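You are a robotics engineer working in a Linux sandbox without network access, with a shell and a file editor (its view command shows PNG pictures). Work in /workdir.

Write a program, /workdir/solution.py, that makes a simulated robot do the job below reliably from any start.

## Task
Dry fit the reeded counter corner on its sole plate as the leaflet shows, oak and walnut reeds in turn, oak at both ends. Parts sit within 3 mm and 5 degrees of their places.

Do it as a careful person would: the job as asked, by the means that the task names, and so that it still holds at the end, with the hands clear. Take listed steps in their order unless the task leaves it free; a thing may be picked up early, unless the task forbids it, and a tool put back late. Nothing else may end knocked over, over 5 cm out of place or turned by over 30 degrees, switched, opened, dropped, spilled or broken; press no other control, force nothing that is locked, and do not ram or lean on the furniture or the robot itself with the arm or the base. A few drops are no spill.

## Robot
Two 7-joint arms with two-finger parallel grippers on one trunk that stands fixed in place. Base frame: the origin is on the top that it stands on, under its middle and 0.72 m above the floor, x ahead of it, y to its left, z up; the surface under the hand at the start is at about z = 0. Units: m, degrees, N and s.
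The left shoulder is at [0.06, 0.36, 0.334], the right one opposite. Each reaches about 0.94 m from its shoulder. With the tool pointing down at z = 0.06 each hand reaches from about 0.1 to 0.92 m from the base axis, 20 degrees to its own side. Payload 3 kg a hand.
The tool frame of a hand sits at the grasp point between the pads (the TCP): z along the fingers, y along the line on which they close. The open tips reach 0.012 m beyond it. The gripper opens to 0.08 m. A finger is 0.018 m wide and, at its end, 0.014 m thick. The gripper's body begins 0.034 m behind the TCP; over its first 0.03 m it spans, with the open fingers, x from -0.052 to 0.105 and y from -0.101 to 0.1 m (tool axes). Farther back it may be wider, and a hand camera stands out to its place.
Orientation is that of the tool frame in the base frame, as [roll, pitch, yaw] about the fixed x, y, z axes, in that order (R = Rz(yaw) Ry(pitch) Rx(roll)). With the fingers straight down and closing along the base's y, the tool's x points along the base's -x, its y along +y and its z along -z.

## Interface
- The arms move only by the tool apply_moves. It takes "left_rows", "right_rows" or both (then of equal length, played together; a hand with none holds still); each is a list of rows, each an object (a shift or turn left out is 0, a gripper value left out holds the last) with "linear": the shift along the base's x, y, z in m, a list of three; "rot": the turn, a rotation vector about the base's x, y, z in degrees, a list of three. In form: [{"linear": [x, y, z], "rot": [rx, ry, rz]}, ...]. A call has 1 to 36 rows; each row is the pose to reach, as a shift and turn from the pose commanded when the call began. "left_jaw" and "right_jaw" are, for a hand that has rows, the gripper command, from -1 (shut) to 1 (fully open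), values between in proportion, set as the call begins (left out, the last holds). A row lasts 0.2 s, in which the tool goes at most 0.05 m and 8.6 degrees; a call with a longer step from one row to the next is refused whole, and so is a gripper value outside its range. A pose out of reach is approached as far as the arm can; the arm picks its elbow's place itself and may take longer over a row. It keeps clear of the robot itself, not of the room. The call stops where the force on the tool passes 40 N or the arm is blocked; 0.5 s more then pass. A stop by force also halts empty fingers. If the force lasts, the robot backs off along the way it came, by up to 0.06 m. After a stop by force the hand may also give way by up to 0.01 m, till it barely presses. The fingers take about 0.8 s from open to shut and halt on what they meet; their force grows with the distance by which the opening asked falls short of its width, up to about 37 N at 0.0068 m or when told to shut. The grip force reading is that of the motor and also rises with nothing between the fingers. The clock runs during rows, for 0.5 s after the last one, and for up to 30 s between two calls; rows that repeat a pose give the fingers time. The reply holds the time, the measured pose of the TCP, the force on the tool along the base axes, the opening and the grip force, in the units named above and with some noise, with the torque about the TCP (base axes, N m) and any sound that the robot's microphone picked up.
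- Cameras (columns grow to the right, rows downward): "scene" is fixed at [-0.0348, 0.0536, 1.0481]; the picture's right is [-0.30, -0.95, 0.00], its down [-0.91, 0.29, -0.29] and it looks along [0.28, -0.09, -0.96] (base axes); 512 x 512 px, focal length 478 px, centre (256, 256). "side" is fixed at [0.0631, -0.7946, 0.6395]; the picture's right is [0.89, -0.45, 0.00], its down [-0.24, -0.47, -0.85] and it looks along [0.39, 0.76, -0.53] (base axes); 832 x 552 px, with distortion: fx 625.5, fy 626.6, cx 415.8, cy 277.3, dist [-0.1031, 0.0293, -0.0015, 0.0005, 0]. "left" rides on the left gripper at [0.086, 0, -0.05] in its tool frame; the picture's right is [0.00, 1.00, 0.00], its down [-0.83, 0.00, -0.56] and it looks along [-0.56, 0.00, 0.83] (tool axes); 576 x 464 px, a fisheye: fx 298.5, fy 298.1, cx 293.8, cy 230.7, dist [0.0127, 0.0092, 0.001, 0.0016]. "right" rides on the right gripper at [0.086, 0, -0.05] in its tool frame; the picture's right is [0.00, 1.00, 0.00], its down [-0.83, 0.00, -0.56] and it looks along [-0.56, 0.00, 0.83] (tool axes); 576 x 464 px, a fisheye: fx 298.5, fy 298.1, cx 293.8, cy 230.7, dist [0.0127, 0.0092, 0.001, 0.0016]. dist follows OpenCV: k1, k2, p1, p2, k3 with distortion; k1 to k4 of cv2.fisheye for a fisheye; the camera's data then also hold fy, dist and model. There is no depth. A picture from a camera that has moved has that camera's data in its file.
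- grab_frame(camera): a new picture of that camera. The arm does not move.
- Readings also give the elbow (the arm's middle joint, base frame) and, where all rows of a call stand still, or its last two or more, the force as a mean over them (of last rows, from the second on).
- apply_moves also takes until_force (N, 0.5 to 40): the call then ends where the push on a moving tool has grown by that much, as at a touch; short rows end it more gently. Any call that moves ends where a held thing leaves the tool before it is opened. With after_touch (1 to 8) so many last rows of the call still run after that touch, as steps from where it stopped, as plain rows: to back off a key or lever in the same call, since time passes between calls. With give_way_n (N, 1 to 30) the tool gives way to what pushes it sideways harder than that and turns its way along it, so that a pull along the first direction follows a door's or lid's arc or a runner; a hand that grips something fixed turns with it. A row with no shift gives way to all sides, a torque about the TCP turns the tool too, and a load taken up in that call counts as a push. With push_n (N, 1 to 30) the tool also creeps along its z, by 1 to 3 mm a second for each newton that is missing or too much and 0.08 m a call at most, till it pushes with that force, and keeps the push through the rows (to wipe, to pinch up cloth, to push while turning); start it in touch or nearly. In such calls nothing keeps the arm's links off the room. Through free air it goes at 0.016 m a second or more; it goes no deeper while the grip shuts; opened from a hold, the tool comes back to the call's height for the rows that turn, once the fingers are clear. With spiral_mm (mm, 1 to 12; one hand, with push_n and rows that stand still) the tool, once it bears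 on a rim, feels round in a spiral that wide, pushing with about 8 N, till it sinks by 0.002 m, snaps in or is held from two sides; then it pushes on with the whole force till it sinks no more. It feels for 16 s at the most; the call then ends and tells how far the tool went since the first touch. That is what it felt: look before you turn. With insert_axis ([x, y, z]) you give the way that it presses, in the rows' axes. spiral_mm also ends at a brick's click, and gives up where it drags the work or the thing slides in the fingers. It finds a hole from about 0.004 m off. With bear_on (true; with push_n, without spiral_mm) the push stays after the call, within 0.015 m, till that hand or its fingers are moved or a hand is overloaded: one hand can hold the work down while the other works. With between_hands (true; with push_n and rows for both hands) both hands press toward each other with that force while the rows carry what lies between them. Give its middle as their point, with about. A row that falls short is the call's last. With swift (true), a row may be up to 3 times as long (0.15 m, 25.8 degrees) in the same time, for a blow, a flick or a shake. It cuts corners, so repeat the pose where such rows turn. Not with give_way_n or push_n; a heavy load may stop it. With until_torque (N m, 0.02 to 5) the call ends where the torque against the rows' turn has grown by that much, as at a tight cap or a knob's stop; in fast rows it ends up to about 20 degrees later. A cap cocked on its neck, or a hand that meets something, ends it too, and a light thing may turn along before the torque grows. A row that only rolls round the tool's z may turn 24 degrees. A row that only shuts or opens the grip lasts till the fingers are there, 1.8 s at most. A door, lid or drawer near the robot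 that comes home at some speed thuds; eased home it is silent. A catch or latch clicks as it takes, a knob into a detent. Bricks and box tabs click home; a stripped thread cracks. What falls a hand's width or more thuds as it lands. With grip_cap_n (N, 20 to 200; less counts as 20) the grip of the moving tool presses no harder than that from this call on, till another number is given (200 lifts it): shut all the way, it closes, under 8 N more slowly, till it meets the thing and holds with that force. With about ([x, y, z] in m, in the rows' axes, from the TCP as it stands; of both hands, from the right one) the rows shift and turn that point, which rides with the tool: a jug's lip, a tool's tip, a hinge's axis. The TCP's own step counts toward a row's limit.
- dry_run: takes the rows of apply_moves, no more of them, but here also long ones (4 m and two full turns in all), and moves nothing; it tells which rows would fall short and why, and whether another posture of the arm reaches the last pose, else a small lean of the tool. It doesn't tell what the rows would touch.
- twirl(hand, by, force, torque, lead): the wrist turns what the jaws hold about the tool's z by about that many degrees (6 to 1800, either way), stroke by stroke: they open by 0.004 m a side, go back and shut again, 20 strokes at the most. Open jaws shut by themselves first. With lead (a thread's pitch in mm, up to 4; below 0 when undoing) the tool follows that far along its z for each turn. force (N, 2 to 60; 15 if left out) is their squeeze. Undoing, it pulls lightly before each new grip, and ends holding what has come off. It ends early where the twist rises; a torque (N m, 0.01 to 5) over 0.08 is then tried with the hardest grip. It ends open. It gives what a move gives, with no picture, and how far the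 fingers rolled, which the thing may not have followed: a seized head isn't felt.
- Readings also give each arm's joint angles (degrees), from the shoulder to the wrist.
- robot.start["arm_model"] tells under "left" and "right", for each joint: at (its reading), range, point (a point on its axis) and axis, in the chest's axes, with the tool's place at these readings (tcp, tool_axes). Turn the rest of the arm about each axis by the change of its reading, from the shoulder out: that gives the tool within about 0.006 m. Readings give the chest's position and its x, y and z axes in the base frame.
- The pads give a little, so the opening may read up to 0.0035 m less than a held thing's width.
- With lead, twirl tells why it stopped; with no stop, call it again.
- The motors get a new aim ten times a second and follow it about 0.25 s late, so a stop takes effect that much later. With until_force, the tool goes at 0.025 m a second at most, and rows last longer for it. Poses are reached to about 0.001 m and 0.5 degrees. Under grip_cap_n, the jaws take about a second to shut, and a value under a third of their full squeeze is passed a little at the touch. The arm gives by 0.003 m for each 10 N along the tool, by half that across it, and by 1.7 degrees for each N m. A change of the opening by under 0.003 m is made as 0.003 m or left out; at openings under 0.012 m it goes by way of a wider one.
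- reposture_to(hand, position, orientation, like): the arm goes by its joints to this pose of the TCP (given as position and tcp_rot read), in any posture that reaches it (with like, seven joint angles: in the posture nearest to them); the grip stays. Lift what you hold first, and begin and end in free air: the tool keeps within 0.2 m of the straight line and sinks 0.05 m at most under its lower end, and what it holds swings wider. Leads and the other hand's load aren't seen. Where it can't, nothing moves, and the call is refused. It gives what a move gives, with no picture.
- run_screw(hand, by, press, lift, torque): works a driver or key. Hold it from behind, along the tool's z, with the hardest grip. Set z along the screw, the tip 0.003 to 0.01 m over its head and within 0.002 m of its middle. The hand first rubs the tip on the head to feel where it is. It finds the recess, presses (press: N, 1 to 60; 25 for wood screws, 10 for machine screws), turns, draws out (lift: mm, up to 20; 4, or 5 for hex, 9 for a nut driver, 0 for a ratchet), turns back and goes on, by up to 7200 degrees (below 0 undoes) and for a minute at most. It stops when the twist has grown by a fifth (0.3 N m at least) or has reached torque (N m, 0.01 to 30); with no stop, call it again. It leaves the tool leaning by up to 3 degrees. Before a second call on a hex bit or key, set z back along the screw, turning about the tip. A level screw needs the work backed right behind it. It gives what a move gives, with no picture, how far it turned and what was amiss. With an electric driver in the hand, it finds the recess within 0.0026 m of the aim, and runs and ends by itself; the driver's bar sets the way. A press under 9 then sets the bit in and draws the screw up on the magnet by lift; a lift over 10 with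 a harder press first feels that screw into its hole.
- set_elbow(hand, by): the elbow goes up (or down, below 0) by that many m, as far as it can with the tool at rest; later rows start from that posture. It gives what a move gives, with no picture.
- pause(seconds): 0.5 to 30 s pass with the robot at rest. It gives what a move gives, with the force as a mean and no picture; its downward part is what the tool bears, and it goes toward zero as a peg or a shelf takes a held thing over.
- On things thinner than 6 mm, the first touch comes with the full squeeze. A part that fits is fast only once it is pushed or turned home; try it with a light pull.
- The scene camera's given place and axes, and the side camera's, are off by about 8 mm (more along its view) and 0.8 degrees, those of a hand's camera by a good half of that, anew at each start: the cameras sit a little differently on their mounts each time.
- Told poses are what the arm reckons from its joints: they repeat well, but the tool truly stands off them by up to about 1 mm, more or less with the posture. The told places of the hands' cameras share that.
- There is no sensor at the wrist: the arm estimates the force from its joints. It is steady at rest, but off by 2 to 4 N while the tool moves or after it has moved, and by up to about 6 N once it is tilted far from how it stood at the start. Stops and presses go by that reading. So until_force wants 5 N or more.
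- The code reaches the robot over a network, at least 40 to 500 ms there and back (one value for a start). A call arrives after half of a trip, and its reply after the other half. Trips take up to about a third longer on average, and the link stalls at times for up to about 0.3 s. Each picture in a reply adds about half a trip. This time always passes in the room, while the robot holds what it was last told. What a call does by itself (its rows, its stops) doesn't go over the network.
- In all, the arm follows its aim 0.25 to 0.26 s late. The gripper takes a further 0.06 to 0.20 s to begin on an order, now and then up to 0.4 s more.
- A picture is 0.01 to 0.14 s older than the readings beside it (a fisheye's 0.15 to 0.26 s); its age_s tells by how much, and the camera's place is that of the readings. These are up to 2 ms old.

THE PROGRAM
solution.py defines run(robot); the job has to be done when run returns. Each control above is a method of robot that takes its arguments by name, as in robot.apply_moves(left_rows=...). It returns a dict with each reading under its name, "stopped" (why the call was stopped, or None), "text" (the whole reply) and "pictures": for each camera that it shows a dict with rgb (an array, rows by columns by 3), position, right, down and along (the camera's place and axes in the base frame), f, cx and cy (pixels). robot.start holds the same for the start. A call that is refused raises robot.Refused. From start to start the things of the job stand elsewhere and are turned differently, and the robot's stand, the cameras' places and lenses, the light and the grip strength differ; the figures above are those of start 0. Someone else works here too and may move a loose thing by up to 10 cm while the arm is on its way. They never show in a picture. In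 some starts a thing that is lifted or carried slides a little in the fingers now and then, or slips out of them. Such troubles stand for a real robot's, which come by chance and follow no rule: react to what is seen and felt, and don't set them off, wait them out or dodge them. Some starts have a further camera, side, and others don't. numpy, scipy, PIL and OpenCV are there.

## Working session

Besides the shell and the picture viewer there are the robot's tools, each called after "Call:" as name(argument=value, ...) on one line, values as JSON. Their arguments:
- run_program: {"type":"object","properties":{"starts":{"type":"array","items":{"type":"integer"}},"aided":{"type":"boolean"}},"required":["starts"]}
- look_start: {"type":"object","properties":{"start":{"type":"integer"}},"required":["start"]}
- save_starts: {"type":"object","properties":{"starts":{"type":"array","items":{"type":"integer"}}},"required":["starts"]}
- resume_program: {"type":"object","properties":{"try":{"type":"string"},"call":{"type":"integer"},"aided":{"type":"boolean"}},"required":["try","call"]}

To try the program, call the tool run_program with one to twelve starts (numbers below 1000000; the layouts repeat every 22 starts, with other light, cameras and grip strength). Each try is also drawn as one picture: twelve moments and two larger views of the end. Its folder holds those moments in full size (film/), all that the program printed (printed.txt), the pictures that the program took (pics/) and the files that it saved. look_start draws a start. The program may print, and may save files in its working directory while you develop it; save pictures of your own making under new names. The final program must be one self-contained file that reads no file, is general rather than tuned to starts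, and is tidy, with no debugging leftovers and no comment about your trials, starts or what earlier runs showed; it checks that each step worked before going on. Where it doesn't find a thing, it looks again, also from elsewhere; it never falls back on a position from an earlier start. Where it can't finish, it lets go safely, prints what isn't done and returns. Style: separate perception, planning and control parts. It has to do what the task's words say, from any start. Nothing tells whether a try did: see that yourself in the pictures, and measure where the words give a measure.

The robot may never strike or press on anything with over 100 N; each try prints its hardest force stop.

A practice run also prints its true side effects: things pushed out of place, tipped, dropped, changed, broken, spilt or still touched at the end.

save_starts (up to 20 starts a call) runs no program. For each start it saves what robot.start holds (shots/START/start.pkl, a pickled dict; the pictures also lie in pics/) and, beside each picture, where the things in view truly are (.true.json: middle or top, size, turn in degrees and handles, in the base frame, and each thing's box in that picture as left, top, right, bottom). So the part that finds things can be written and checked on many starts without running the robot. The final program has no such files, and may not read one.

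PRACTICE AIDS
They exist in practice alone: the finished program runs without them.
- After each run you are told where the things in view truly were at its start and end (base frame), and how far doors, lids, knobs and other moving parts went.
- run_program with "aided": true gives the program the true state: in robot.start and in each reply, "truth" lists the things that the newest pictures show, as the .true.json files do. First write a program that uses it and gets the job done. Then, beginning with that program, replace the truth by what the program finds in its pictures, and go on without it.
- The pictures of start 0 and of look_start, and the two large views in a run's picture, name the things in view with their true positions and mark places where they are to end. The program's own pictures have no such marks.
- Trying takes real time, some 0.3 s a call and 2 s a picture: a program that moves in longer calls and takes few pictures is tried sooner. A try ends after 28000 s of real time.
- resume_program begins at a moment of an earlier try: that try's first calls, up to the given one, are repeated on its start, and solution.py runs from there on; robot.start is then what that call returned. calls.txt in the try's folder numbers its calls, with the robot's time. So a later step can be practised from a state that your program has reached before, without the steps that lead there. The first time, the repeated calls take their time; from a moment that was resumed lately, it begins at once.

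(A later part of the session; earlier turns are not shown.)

View /workdir/v/a.png

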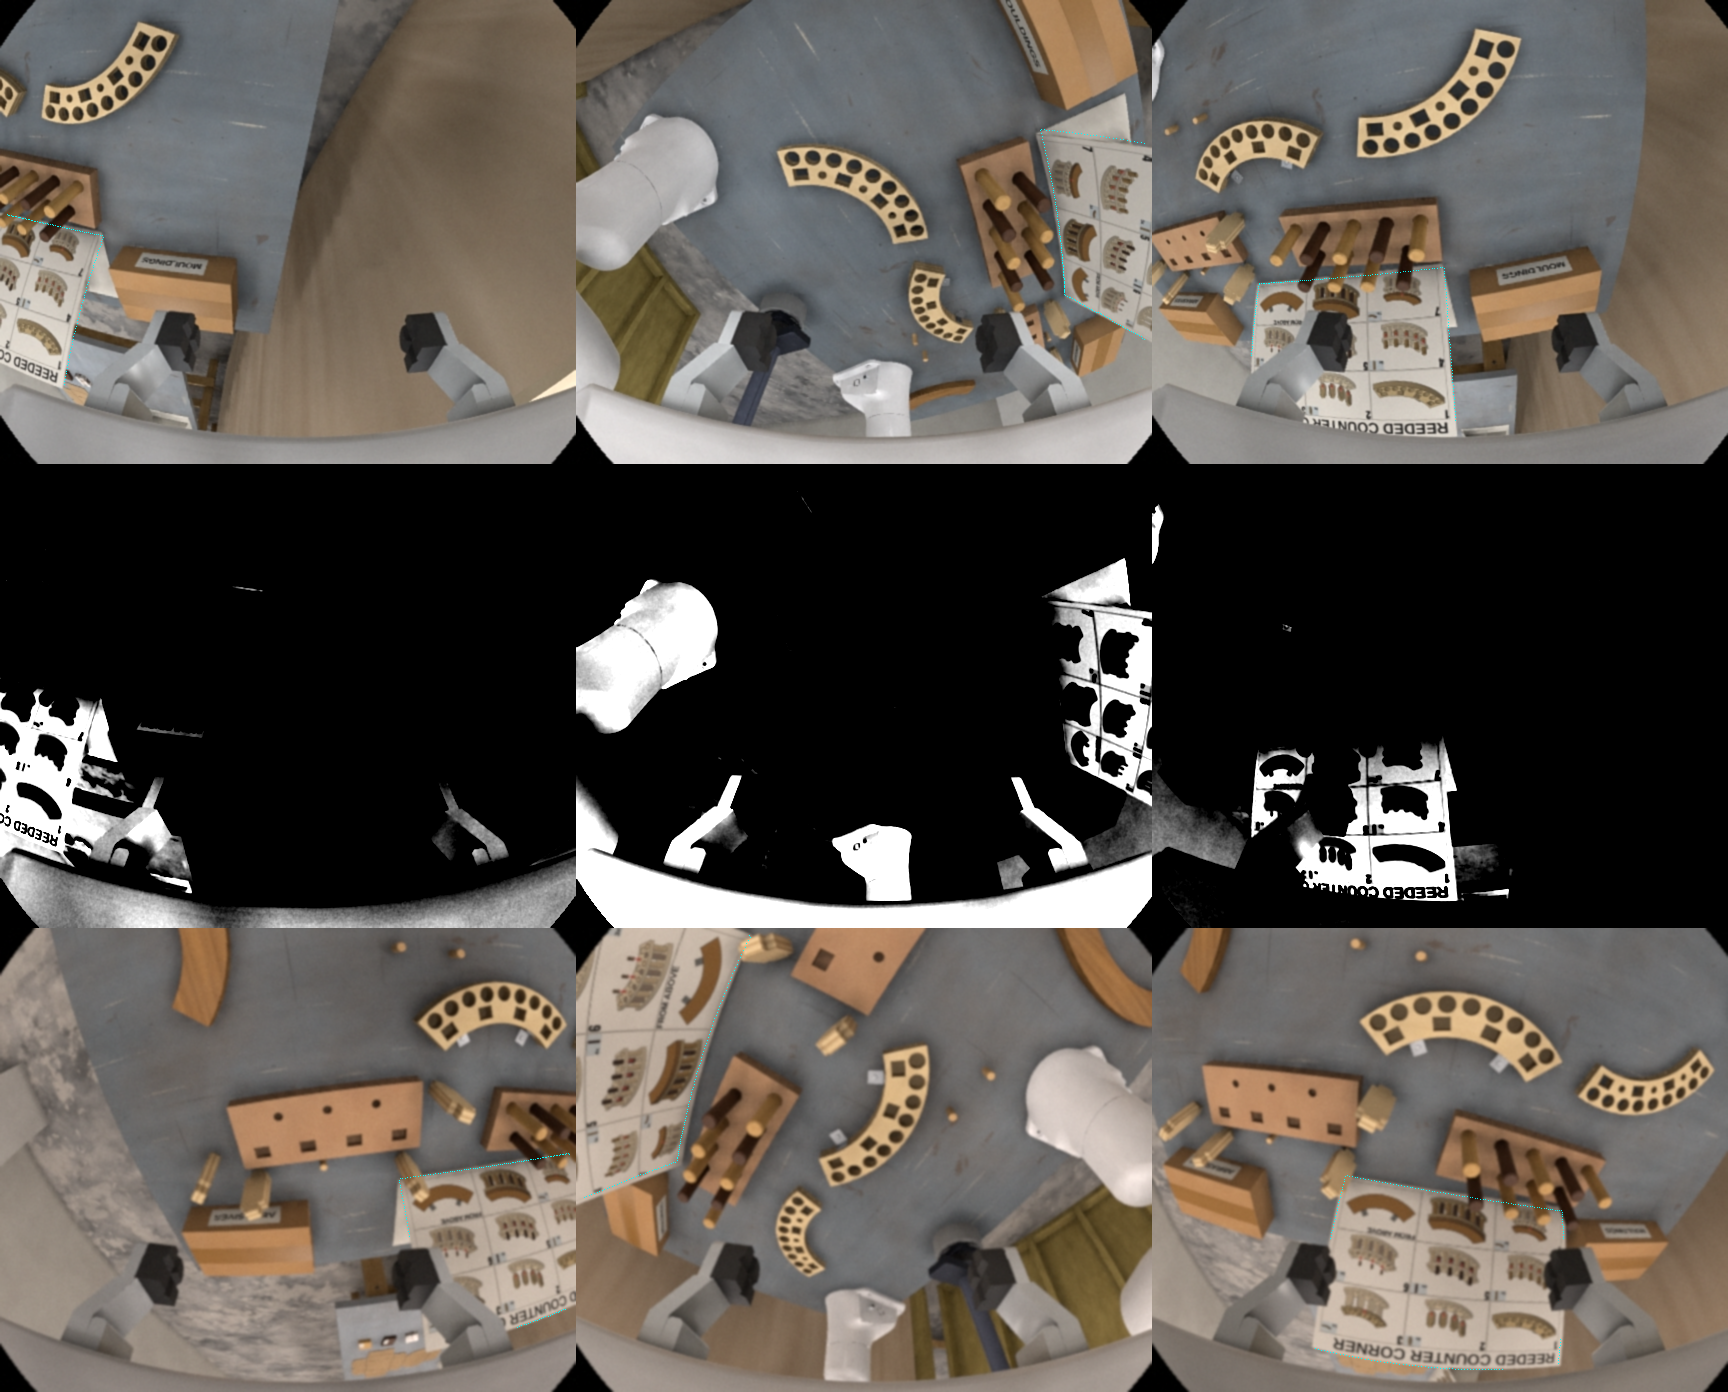

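```bash
cd /workdir; ls; cat build.sh; wc -l src/*; cat src/00_geometry.py src/10_models.py
```

```text
build.sh
cam.py
col.pkl
col.py
data.py
hook_collect.py
kin.py
meas.py
o1.txt
o2.txt
par.sh
pics
plane.py
probe_lib.py
prof
runs
shots
sol.py
solution.py
src
start0
t1.py
t10.py
t11.py
t12.py
t2.py
t3.py
t4.py
t5.py
t6.py
t7.py
t8.py
t9.py
tr.py
v
#!/bin/sh
cd /workdir; cat src/*.py > sol.py
if [ "$1" = final ]; then cp sol.py solution.py; elif [ -n "$1" ]; then cat sol.py "$1" > solution.py; fi
  187 src/00_geometry.py
  370 src/10_models.py
  272 src/20_perception.py
  229 src/30_search.py
   38 src/35_room.py
  140 src/40_motion.py
  157 src/60_control.py
 1393 total
"""Dry fit the reeded counter corner on its sole plate.

The leaflet's order is kept: four studs, the top rib, five oak reeds, four
walnut reeds, three dowels, the cap.

The file has five parts: geometry, the models of the things and of the robot,
perception, planning and control. The job at the end ties them together.
Lengths are in metres; a pose is a 4 x 4 matrix in the base frame.
"""
import heapq
import itertools
from dataclasses import dataclass, field

import cv2
import numpy as np
from scipy.ndimage import gaussian_filter1d, maximum_filter
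from scipy.spatial.transform import Rotation

# =============================================================================
# Geometry
# =============================================================================

MM = 0.001
EYE = np.eye(4)
UP = np.array([0.0, 0.0, 1.0])


def pose(position, rotation=None):
    out = np.eye(4)
    out[:3, 3] = position
    if rotation is not None:
        out[:3, :3] = rotation
    return out


def shift(x=0.0, y=0.0, z=0.0):
    return pose((x, y, z))


def turn(axis, degrees):
    return pose((0, 0, 0), Rotation.from_euler(axis, degrees, degrees=True).as_matrix())


def twist(step):
    """The pose given by a shift (first three) and a rotation vector (last three)."""
    return pose(step[:3], Rotation.from_rotvec(step[3:]).as_matrix())


def untwist(frame):
    return np.r_[frame[:3, 3], Rotation.from_matrix(frame[:3, :3]).as_rotvec()]


def inverse(frame):
    return pose(-frame[:3, :3].T @ frame[:3, 3], frame[:3, :3].T)


def carry(frame, points):
    return np.asarray(points) @ frame[:3, :3].T + frame[:3, 3]


def raised(frame, height):
    return shift(z=height) @ frame


def difference(start, end):
    """The shift and rotation vector, in base axes, that lead from one pose to another."""
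    spin = Rotation.from_matrix(end[:3, :3] @ start[:3, :3].T).as_rotvec()
    return np.r_[end[:3, 3] - start[:3, 3], spin]


def heading(frame, column=0):
    return np.degrees(np.arctan2(frame[1, column], frame[0, column]))


def lean_of(frame):
    """Degrees between a pose's z axis and the vertical, either way up."""
    return np.degrees(np.arccos(min(1.0, abs(frame[2, 2]))))


def dot(a, b):
    return np.einsum("...i,...i->...", a, b)


def length(vectors):
    return np.sqrt(dot(vectors, vectors))


def unit(vectors):
    return vectors / (length(vectors)[..., None] + 1e-12)


def times(matrices, vectors):
    return (matrices @ np.asarray(vectors)[..., None])[..., 0]


def ramp(values, low, high):
    return np.clip((values - low) / (high - low), 0.0, 1.0)


class Boxes:
    """A set of oriented boxes: a pose and three half sizes each."""

    CORNERS = np.array(list(itertools.product((-1.0, 1.0), repeat=3)))

    def __init__(self, frames=(), halves=()):
        self.frames = np.asarray(frames, float).reshape(-1, 4, 4)
        self.halves = np.asarray(halves, float).reshape(-1, 3)

    @classmethod
    def spanning(cls, *spans):
        """Boxes from (x0, x1, y0, y1, z0, z1) in millimetres."""
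        spans = np.array(spans, float).reshape(-1, 3, 2) * MM
        return cls([pose(s.mean(1)) for s in spans], np.abs(spans[..., 1] - spans[..., 0]) / 2)

    @classmethod
    def around(cls, centres, radii):
        return cls([pose(c) for c in centres], np.repeat(radii, 3))

    @classmethod
    def joined(cls, sets):
        sets = [cls()] + list(sets)
        return cls(np.concatenate([s.frames for s in sets]), np.concatenate([s.halves for s in sets]))

    def __len__(self):
        return len(self.halves)

    def __add__(self, other):
        return Boxes.joined([self, other])

    def __getitem__(self, index):
        return Boxes(self.frames[index], self.halves[index])

    @property
    def centres(self):
        return self.frames[:, :3, 3]

    def placed(self, frames):
        """The set at one pose, or one copy of it for each of many poses."""
        frames = np.reshape(frames, (-1, 1, 4, 4))
        return Boxes(frames @ self.frames, np.tile(self.halves, (len(frames), 1)))

    def grown(self, margin):
        return Boxes(self.frames, self.halves + margin)

    def corners(self):
        return times(self.frames[:, None, :3, :3], self.CORNERS * self.halves[:, None]) + self.centres[:, None]

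    def lowest(self):
        return self.centres[:, 2] - dot(np.abs(self.frames[:, 2, :3]), self.halves)

    def distances(self, points):
        """The distance of each point from each box; zero inside."""
        local = np.einsum("nkj,kji->nki", points[:, None] - self.centres, self.frames[:, :3, :3])
        return length(np.maximum(np.abs(local) - self.halves, 0.0))

    def gaps(self, other, within=0.03):
        """The gap between each pair of boxes, below zero where they overlap, cut off at `within`."""
        out = np.full((len(self), len(other)), within)
        near = other.distances(self.centres) - length(self.halves)[:, None] < within
        i, j = np.nonzero(near)
        a = np.swapaxes(self.frames[i, :3, :3], 1, 2)
        b = np.swapaxes(other.frames[j, :3, :3], 1, 2)
        crossed = np.cross(a[:, :, None], b[:, None]).reshape(-1, 9, 3)
        axes = np.concatenate([a, b, crossed], 1)
        size = length(axes)
        axes = axes / np.maximum(size, 1e-6)[..., None]
        reach = (times(np.abs(axes @ np.swapaxes(a, 1, 2)), self.halves[i])
                 + times(np.abs(axes @ np.swapaxes(b, 1, 2)), other.halves[j]))
        apart = np.abs(times(axes, other.centres[j] - self.centres[i])) - reach
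        out[i, j] = np.minimum(np.where(size > 1e-3, apart, -np.inf).max(1, initial=-np.inf), within)
        return out

    def hits(self, origin, rays):
        """How far each unit ray from the origin runs before it enters a box."""
        towards = self.centres - origin
        ray, box = np.nonzero(rays @ towards.T > np.sqrt(np.maximum(
            dot(towards, towards) - dot(self.halves, self.halves), 0)))
        axes = self.frames[:, :3, :3]
        pace = 1.0 / (np.einsum("nj,nji->ni", rays[ray], axes[box]) + 1e-12)
        middle, slack = np.einsum("kj,kji->ki", towards, axes)[box] * pace, self.halves[box] * np.abs(pace)
        enter, leave = (middle - slack).max(1), (middle + slack).min(1)
        out = np.full(len(rays), np.inf)
        struck = (enter < leave) & (enter > 0)
        np.minimum.at(out, ray[struck], enter[struck])
        return out


# =============================================================================
# Models of the things
# =============================================================================

ARC_INNER, ARC_OUTER, ARC_HALF_ANGLE = 135 * MM, 193 * MM, 45.0
STUD_RADIUS, STUD_ANGLES = 152 * MM, (-36.0, -12.0, 12.0, 36.0)
REED_RADIUS, REED_ANGLES = 177.5 * MM, tuple(9.75 * k for k in range(-4, 5))
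DOWEL_RADIUS, DOWEL_ANGLES = 152 * MM, (-24.0, 0.0, 24.0)
PLATE_HEIGHT, RIB_HEIGHT, CAP_HEIGHT = 24 * MM, 18 * MM, 22 * MM
STUD_LENGTH, STUD_WIDTH, STUD_THICKNESS = 102 * MM, 40 * MM, 18 * MM
TENON_LENGTH, TENON_WIDTH = 16 * MM, 22 * MM
REED_LENGTH, REED_WIDTH, REED_DEPTH = 105 * MM, 22 * MM, 18 * MM
DOWEL_LENGTH, DOWEL_WIDTH, DOWEL_DEPTH = 28 * MM, 12 * MM, 14 * MM
PLAY = 0.4 * MM
RACK_HEIGHT, RACK_FLOOR = 26 * MM, 6 * MM
LEAFLET_WIDTH, LEAFLET_LENGTH, LEAFLET_LEAN = 0.422, 0.303, 28.7


@dataclass(eq=False)
class Shape:
    """What a kind of thing looks like and what room it takes.

    `edges` has a row for each sample of an edge: its place, its direction and
    the normals of the two faces that meet there. `rims` marks the samples on
    the border of a top face, which show even where they are no outline.
    `skin` are points that show its material, the first of them its anchor;
    `halo` are points close by that do not. A `bright` thing is lighter than
    whatever borders on it.
    """
    name: str
    material: str
    edges: np.ndarray
    rims: np.ndarray
    boxes: Boxes
    skin: np.ndarray
    halo: np.ndarray
    spacing: float
    bright: bool = False
    round: bool = False
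    size: tuple = (0.0, 0.0, 0.0)


def on_arc(radius, angle, height=0.0):
    """A pose on an arc about the origin, with x along the arc and y toward its centre."""
    return turn("z", angle) @ shift(radius, 0, height) @ turn("z", 90)


def rectangle(width, depth):
    return np.array([[1, 1], [-1, 1], [-1, -1], [1, -1]]) * (width / 2, depth / 2)


def circle(diameter, count=32):
    angles = np.arange(count) * 2 * np.pi / count
    return np.c_[np.cos(angles), np.sin(angles)] * diameter / 2


def sample_edge(start, end, face_a, face_b, spacing):
    count = max(1, round(length(end - start) / spacing))
    return [(start + (end - start) * (k + 0.5) / count, unit(end - start), face_a, face_b) for k in range(count)]


def loft_edges(rings, spacing):
    """The edges of a convex solid given by (polygon, height) rings from its foot to its top."""
    rings = np.array([np.c_[polygon, np.full(len(polygon), z)] for polygon, z in rings])
    after = np.roll(rings, -1, 1)
    walls = unit(np.cross(after[:-1] - rings[:-1], rings[1:] - rings[:-1]))
    faces = np.concatenate([np.broadcast_to(-UP, walls[:1].shape), walls, np.broadcast_to(UP, walls[:1].shape)])
    edges = []
    for i, j in np.ndindex(rings.shape[:2]):
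        edges += sample_edge(rings[i, j], after[i, j], faces[i + 1, j], faces[i, j], spacing)
        if i < len(walls) and length(rings[i + 1, j] - rings[i, j]) > spacing:
            edges += sample_edge(rings[i, j], rings[i + 1, j], walls[i, j], walls[i, j - 1], spacing)
    return np.array(edges)


def chamfered(section, height, chamfer):
    """Rings of a bar with chamfered ends; section(less) is its polygon, narrower by `less`."""
    end, half = section(2 * chamfer), height / 2
    return [(end, -half), (section(0), chamfer - half), (section(0), half - chamfer), (end, half)]


def lattice(xs, ys, zs):
    return np.array(list(itertools.product(xs, ys, zs)), float)


def bar_points(width, thickness, height):
    """Skin and halo of a bar that lies along z about the origin."""
    across = (0.0, -0.35 * width, 0.35 * width) if width > thickness else (0.0,)
    skin = lattice(across, [0], np.array([0, -1, 1, -2, 2, -3, 3]) * (height / 2 - 6 * MM) / 3)
    stations, out = np.array([-0.25, 0, 0.25]) * height, np.array([-1, 1])
    halo = np.concatenate([lattice(out * (width / 2 + 6 * MM), [0], stations),
                           lattice([0], out * (thickness / 2 + 6 * MM), stations),
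                           lattice([0, 0], [0], out * (height / 2 + 8 * MM))])
    return skin, halo


def rod_shape(name, material, width, height, chamfer):
    spacing = width / 10
    edges = loft_edges(chamfered(lambda less: circle(width - less), height, chamfer), spacing)
    boxes = Boxes([turn("z", a) for a in (0, 60, 120)], [(0.49 * width, 0.26 * width, height / 2)] * 3)
    return Shape(name, material, edges, np.zeros(len(edges), bool), boxes, *bar_points(width, width, height),
                 spacing, round=True, size=(width, width, height))


def stud_shape():
    spacing, half = 2 * MM, STUD_LENGTH / 2 - TENON_LENGTH
    size = (STUD_WIDTH, STUD_THICKNESS, STUD_LENGTH)
    boxes = Boxes([EYE, EYE], [(STUD_WIDTH / 2, STUD_THICKNESS / 2, half),
                               (TENON_WIDTH / 2, STUD_THICKNESS / 2, STUD_LENGTH / 2)])
    body = loft_edges([(rectangle(STUD_WIDTH, STUD_THICKNESS), z) for z in (-half, half)], spacing)
    tenons = loft_edges(chamfered(lambda less: rectangle(TENON_WIDTH - less, STUD_THICKNESS - less),
                                  STUD_LENGTH, 1.5 * MM), spacing)
    edges = np.concatenate([body[np.abs(body[:, 0, 0]) > TENON_WIDTH / 2], tenons[np.abs(tenons[:, 0, 2]) > half]])
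    skin, halo = bar_points(*size)
    return Shape("stud", "plywood", edges, np.zeros(len(edges), bool), boxes, skin[boxes.distances(skin).min(1) == 0],
                 halo, spacing, size=size)


def arc_outline(inner=ARC_INNER, outer=ARC_OUTER, half_angle=ARC_HALF_ANGLE):
    angles = np.radians(np.linspace(-half_angle, half_angle, 61))
    ring = np.c_[np.cos(angles), np.sin(angles)]
    return np.concatenate([ring * outer, ring[::-1] * inner])


def arc_holes(with_dowels):
    holes = [(on_arc(REED_RADIUS, a), circle(REED_WIDTH + 2 * PLAY, 24)) for a in REED_ANGLES]
    holes += [(on_arc(STUD_RADIUS, a), rectangle(TENON_WIDTH + 2 * PLAY, STUD_THICKNESS + 2 * PLAY))
              for a in STUD_ANGLES]
    if with_dowels:
        holes += [(on_arc(DOWEL_RADIUS, a), circle(DOWEL_WIDTH + 2 * PLAY, 16)) for a in DOWEL_ANGLES]
    return [polygon @ frame[:2, :2].T + frame[:2, 3] for frame, polygon in holes]


def arc_shape(name, material, height, holes=()):
    """A quarter ring; its origin is the ring's centre, level with its underside."""
    spacing, edges = 3 * MM, []
    for polygon in [arc_outline()] + [hole[::-1] for hole in holes]:
        corners = np.c_[polygon, np.full(len(polygon), height)]
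        for start, end in zip(corners, np.roll(corners, -1, 0)):
            edges += sample_edge(start, end, UP, unit(np.cross(end - start, UP)), spacing)
    middle, width = (ARC_INNER + ARC_OUTER) / 2, ARC_OUTER - ARC_INNER
    angles = np.linspace(-40.5, 40.5, 10)
    boxes = Boxes([on_arc(middle, a, height / 2) for a in angles], [(14 * MM, width / 2, height / 2)] * len(angles))

    def spots(radii, angles):
        return np.array([on_arc(r * MM, a, height)[:3, 3] for r in radii for a in angles])

    skin = spots((142, 161), (6, -6, -18, 18, -30, 30, -43, 43))
    halo = np.r_[spots((126, 202), np.linspace(-42, 42, 8)), spots((145, 164, 183), (-48.5, 48.5))]
    return Shape(name, material, np.array(edges), np.ones(len(edges), bool), boxes, skin, halo, spacing,
                 bright=bool(holes), size=(width, width, height))


def face_points(width, depth, height, border):
    """Skin and halo of a level rectangle about the z axis."""
    steps, out = np.array([0, -0.5, 0.5, -1, 1]), np.array([-1, 1])
    skin = lattice(steps * (width / 2 - border), steps * (depth / 2 - border), [height])
    halo = np.r_[lattice(out * (width / 2 + border), steps * 0.4 * depth, [height]),
                 lattice(steps * 0.4 * width, out * (depth / 2 + border), [height])]
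    return skin, halo


def block_shape(name, material, width, depth, height):
    spacing = 5 * MM
    edges = loft_edges([(rectangle(width, depth), z) for z in (0, height)], spacing)
    return Shape(name, material, edges, edges[:, 2, 2] > 0.99,
                 Boxes(shift(z=height / 2), (width / 2, depth / 2, height / 2)),
                 *face_points(width, depth, height, 9 * MM), spacing, size=(width, depth, height))


def leaflet_shape():
    """A board that leans back, toward its x, from the middle of its foot."""
    board = turn("y", LEAFLET_LEAN - 90) @ shift(LEAFLET_LENGTH / 2, 0, -2 * MM)
    flat = block_shape("leaflet", "paper", LEAFLET_LENGTH, LEAFLET_WIDTH, 2 * MM)
    edges = flat.edges[flat.rims] @ board[:3, :3].T
    edges[:, 0] += board[:3, 3]
    skin, halo = (carry(board, points) for points in face_points(LEAFLET_LENGTH, LEAFLET_WIDTH, 2 * MM, 14 * MM))
    across = np.linspace(-0.45, 0.45, 12) * LEAFLET_WIDTH
    skin = np.r_[lattice([8 * MM], across, [10 * MM]), skin]
    halo = np.r_[lattice([-10 * MM], across, [8 * MM]), halo[halo[:, 2] > 0]]
    return Shape("leaflet", "paper", edges, np.ones(len(edges), bool), flat.boxes.placed(board), skin, halo,
                 flat.spacing, bright=True, size=flat.size)


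PLATE = arc_shape("sole plate", "plywood", PLATE_HEIGHT, arc_holes(False))
RIB = arc_shape("top rib", "plywood", RIB_HEIGHT, arc_holes(True))
CAP = arc_shape("cap", "oak board", CAP_HEIGHT)
STUD = stud_shape()
OAK_REED = rod_shape("oak reed", "oak", REED_WIDTH, REED_LENGTH, 2.0 * MM)
WALNUT_REED = rod_shape("walnut reed", "walnut", REED_WIDTH, REED_LENGTH, 2.0 * MM)
DOWEL = rod_shape("dowel", "beech", DOWEL_WIDTH, DOWEL_LENGTH, 1.5 * MM)
RACK = block_shape("rack", "fibreboard", 0.270, 0.110, RACK_HEIGHT)
CARTON = block_shape("carton", "card", 0.230, 0.140, 0.070)
LEAFLET = leaflet_shape()
ARCS, REEDS = (PLATE, RIB, CAP), (OAK_REED, WALNUT_REED)
BARS = (STUD, DOWEL) + REEDS
LOOSE = (RIB, CAP) + BARS
BRACKETS = Boxes([on_arc(ARC_INNER - 12 * MM, a, 10 * MM) for a in (-27, 27)], [(10 * MM, 13 * MM, 10 * MM)] * 2)


@dataclass(eq=False)
class Thing:
    shape: Shape
    pose: np.ndarray
    fitted: bool = False

    @property
    def boxes(self):
        return self.shape.boxes.placed(self.pose)

    @property
    def middle(self):
        return self.boxes.centres.mean(0)

    def at(self, frame):
        return Thing(self.shape, frame)


def boxes_of(things):
    return Boxes.joined(thing.boxes for thing in things)


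# =============================================================================
# Model of the robot
# =============================================================================

HANDS = ("left", "right")
JAW_OPEN = 80 * MM
FINGER_TIP = 12 * MM
TOOL_DOWN = turn("y", 180)
CAMERA_MOUNT = shift(0.0864, 0, -0.0503) @ turn("y", -34.2) @ turn("z", 90)
CAMERA_POST = Boxes.spanning((-140, 75, -65, 65, 0, 150), (-150, -20, -45, 45, 0, 1000))
PALM = Boxes.spanning((-22, 22, -102, 102, -60, -34), (-33, 33, -104, 104, -110, -60),
                      (-53, -30, -18, 18, -88, -44), (70, 107, -18, 18, -88, -44),
                      (20, 80, -10, 10, -100, -66), (-46, 46, -100, 100, -160, -110))


def fingers(opening):
    """Both fingers in the tool frame, each as a pad and two steps of its slanting stem."""
    half = opening / 2 / MM
    return Boxes.spanning(*[(-x, x, side * (half + near), side * (half + far), low, high) for side in (-1, 1)
                            for x, near, far, low, high in ((9, 0, 14, -8, 12), (10, 3, 20, -18, -8),
                                                            (11, 3, 27, -34, -18))])


def about(axis, angles):
    x, y, z = axis
    skew = np.array([[0, -z, y], [z, 0, -x], [-y, x, 0.0]])
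    angles = np.asarray(angles)[..., None, None]
    return np.eye(3) + np.sin(angles) * skew + (1 - np.cos(angles)) * (skew @ skew)


def angle_about(axis, start, end):
    return np.arctan2(dot(np.cross(start, end), axis), dot(start, end) - dot(start, axis) * dot(end, axis))


def two_turns(outer, inner, start, end, branch):
    """The angles about two crossing axes that take one vector to another, inner turn first."""
    cosine, normal = outer @ inner, np.cross(outer, inner)
    a = (cosine * dot(start, inner) - dot(end, outer)) / (cosine ** 2 - 1)
    b = (cosine * dot(end, outer) - dot(start, inner)) / (cosine ** 2 - 1)
    c = branch * np.sqrt((dot(start, start) - a * a - b * b - 2 * a * b * cosine) / (normal @ normal))
    between = a[..., None] * outer + b[..., None] * inner + c[..., None] * normal
    return angle_about(outer, between, end), angle_about(inner, start, between)


class ArmModel:
    """Kinematics of one arm, and balls that stand for its links. Joint angles are in radians."""

    def __init__(self, start, hand):
        model = start["arm_model"][hand]
        chest = pose(start["chest position"], np.array(start["chest axes"]).T)
        self.side = 1.0 if hand == "left" else -1.0
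        self.zero, self.limits = np.radians(model["at"]), np.radians(model["range"])
        self.axes = unit(np.array(model["axis"]) @ chest[:3, :3].T)
        self.points = carry(chest, model["point"])
        self.tool = chest @ pose(model["tcp"], Rotation.from_matrix(np.array(model["tool_axes"]).T).as_matrix())
        self.shoulder = self.points[1]
        self.ball_links, self.ball_centres, self.ball_radii = map(np.array, zip(*self._balls()))
        links = self.ball_links
        self.ball_pairs = np.nonzero((links[:, None] >= 5) & (links[:, None] - links[None] >= 4))

    def _balls(self):
        shoulder, elbow, wrist = self.points[[1, 3, 5]]
        upper = unit(self.points[2] - shoulder)
        fore = self.axes[4] * np.sign(self.axes[4] @ (wrist - elbow))
        inward = -self.side * self.axes[5]
        balls = [(0, shoulder - UP * d, 0.068) for d in (0.0, 0.06, 0.12, 0.18, 0.24, 0.30)]
        balls += [(0, shoulder - (0.07, 0, 0.30), 0.085)]
        balls += [(1, shoulder + self.axes[1] * d, 0.062) for d in (-0.06, 0.06)]
        balls += [(2, shoulder + upper * d, 0.062) for d in (0.07, 0.14, 0.21)]
        balls += [(3, elbow + self.axes[3] * d, 0.062) for d in (-0.05, 0.05)]
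        balls += [(4, wrist - fore * d, 0.06) for d in (0.32, 0.26, 0.21)]
        balls += [(5, wrist - fore * d + inward * 0.075, 0.04) for d in (0.16, 0.11, 0.055, 0.0)]
        balls += [(5, wrist + inward * 0.02, 0.055)]
        balls += [(6, carry(self.tool, (0, 0, -z)), 0.048) for z in (0.14, 0.19, 0.24)]
        balls += [(7, carry(self.tool, (0, y, -0.07)), 0.038) for y in (-0.07, -0.035, 0, 0.035, 0.07)]
        balls += [(7, carry(self.tool, (0.088, 0, -0.066)), 0.025)]
        balls += [(7, carry(self.tool, (0, y, -0.01)), 0.022) for y in (-0.045, 0.045)]
        return balls

    def _links(self, joints):
        frames = [np.broadcast_to(EYE, joints.shape[:-1] + (4, 4))]
        for i, (axis, point) in enumerate(zip(self.axes, self.points)):
            step = frames[0].copy()
            step[..., :3, :3] = about(axis, joints[..., i] - self.zero[i])
            step[..., :3, 3] = point - step[..., :3, :3] @ point
            frames.append(frames[-1] @ step)
        return np.stack(frames, -3)

    def forward(self, joints):
        return self._links(joints)[..., 7, :, :] @ self.tool

    def balls(self, joints):
        frames = self._links(joints)[..., self.ball_links, :, :]
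        return times(frames[..., :3, :3], self.ball_centres) + frames[..., :3, 3]

    def own_gap(self, joints):
        """The least gap between the arm's far and near links."""
        centres, (i, j) = self.balls(joints), self.ball_pairs
        return (length(centres[..., i, :] - centres[..., j, :]) - self.ball_radii[i] - self.ball_radii[j]).min(-1)

    def margins(self, joints):
        return np.degrees(np.minimum(joints - self.limits[:, 0], self.limits[:, 1] - joints))

    def postures(self, tool, count=110):
        """All postures that reach a tool pose, found by sweeping the last joint."""
        shoulder, elbow, wrist, axes = *self.points[[1, 3, 5]], self.axes
        motion = tool @ inverse(self.tool)
        t7 = np.linspace(*self.limits[6], count) - self.zero[6]
        r7 = about(axes[6], t7)
        seen = times(r7, carry(inverse(motion), shoulder) - self.points[6]) + self.points[6] - wrist
        upper, fore = shoulder - elbow, wrist - elbow
        found = []
        with np.errstate(invalid="ignore"):
            bend = np.arccos((upper @ upper + fore @ fore - dot(seen, seen)) / (2 * length(upper) * length(fore)))
            now = angle_about(axes[3], upper, fore)
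            t4 = np.sign(now) * bend - now
            for wrist_branch, shoulder_branch in itertools.product((1, -1), repeat=2):
                t6, t5 = two_turns(axes[5], axes[4], times(about(axes[3], -t4), upper) - fore, seen, wrist_branch)
                outer = about(axes[3], t4) @ about(axes[4], -t5) @ about(axes[5], -t6) @ r7
                inner = motion[:3, :3] @ np.swapaxes(outer, 1, 2)
                t1, t2 = two_turns(axes[0], axes[1], axes[2], inner @ axes[2], shoulder_branch)
                left = np.swapaxes(about(axes[0], t1) @ about(axes[1], t2), 1, 2) @ inner
                t3 = angle_about(axes[2], axes[3], left @ axes[3])
                found.append(np.c_[t1, t2, t3, t4, -t5, -t6, t7] + self.zero)
            middle = self.limits.mean(1)
            found = (np.concatenate(found) - middle + np.pi) % (2 * np.pi) - np.pi + middle
            return found[self.margins(found).min(1) > 0]

    def follow(self, joints, tools):
        """The postures of least motion along a row of tool poses, or None where it loses them."""
        track = []
        for tool in tools:
            for _ in range(8):
                links = self._links(joints)
                now = links[7] @ self.tool
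                error = difference(now, tool)
                if length(error) < 5e-4:
                    break
                axes = times(links[:7, :3, :3], self.axes)
                points = times(links[:7, :3, :3], self.points) + links[:7, :3, 3]
                jacobian = np.c_[np.cross(axes, now[:3, 3] - points), axes].T
                joints = joints + jacobian.T @ np.linalg.solve(jacobian @ jacobian.T + 1e-5 * np.eye(6), error)
            else:
                return None
            track.append(joints)
        return np.array(track)
```

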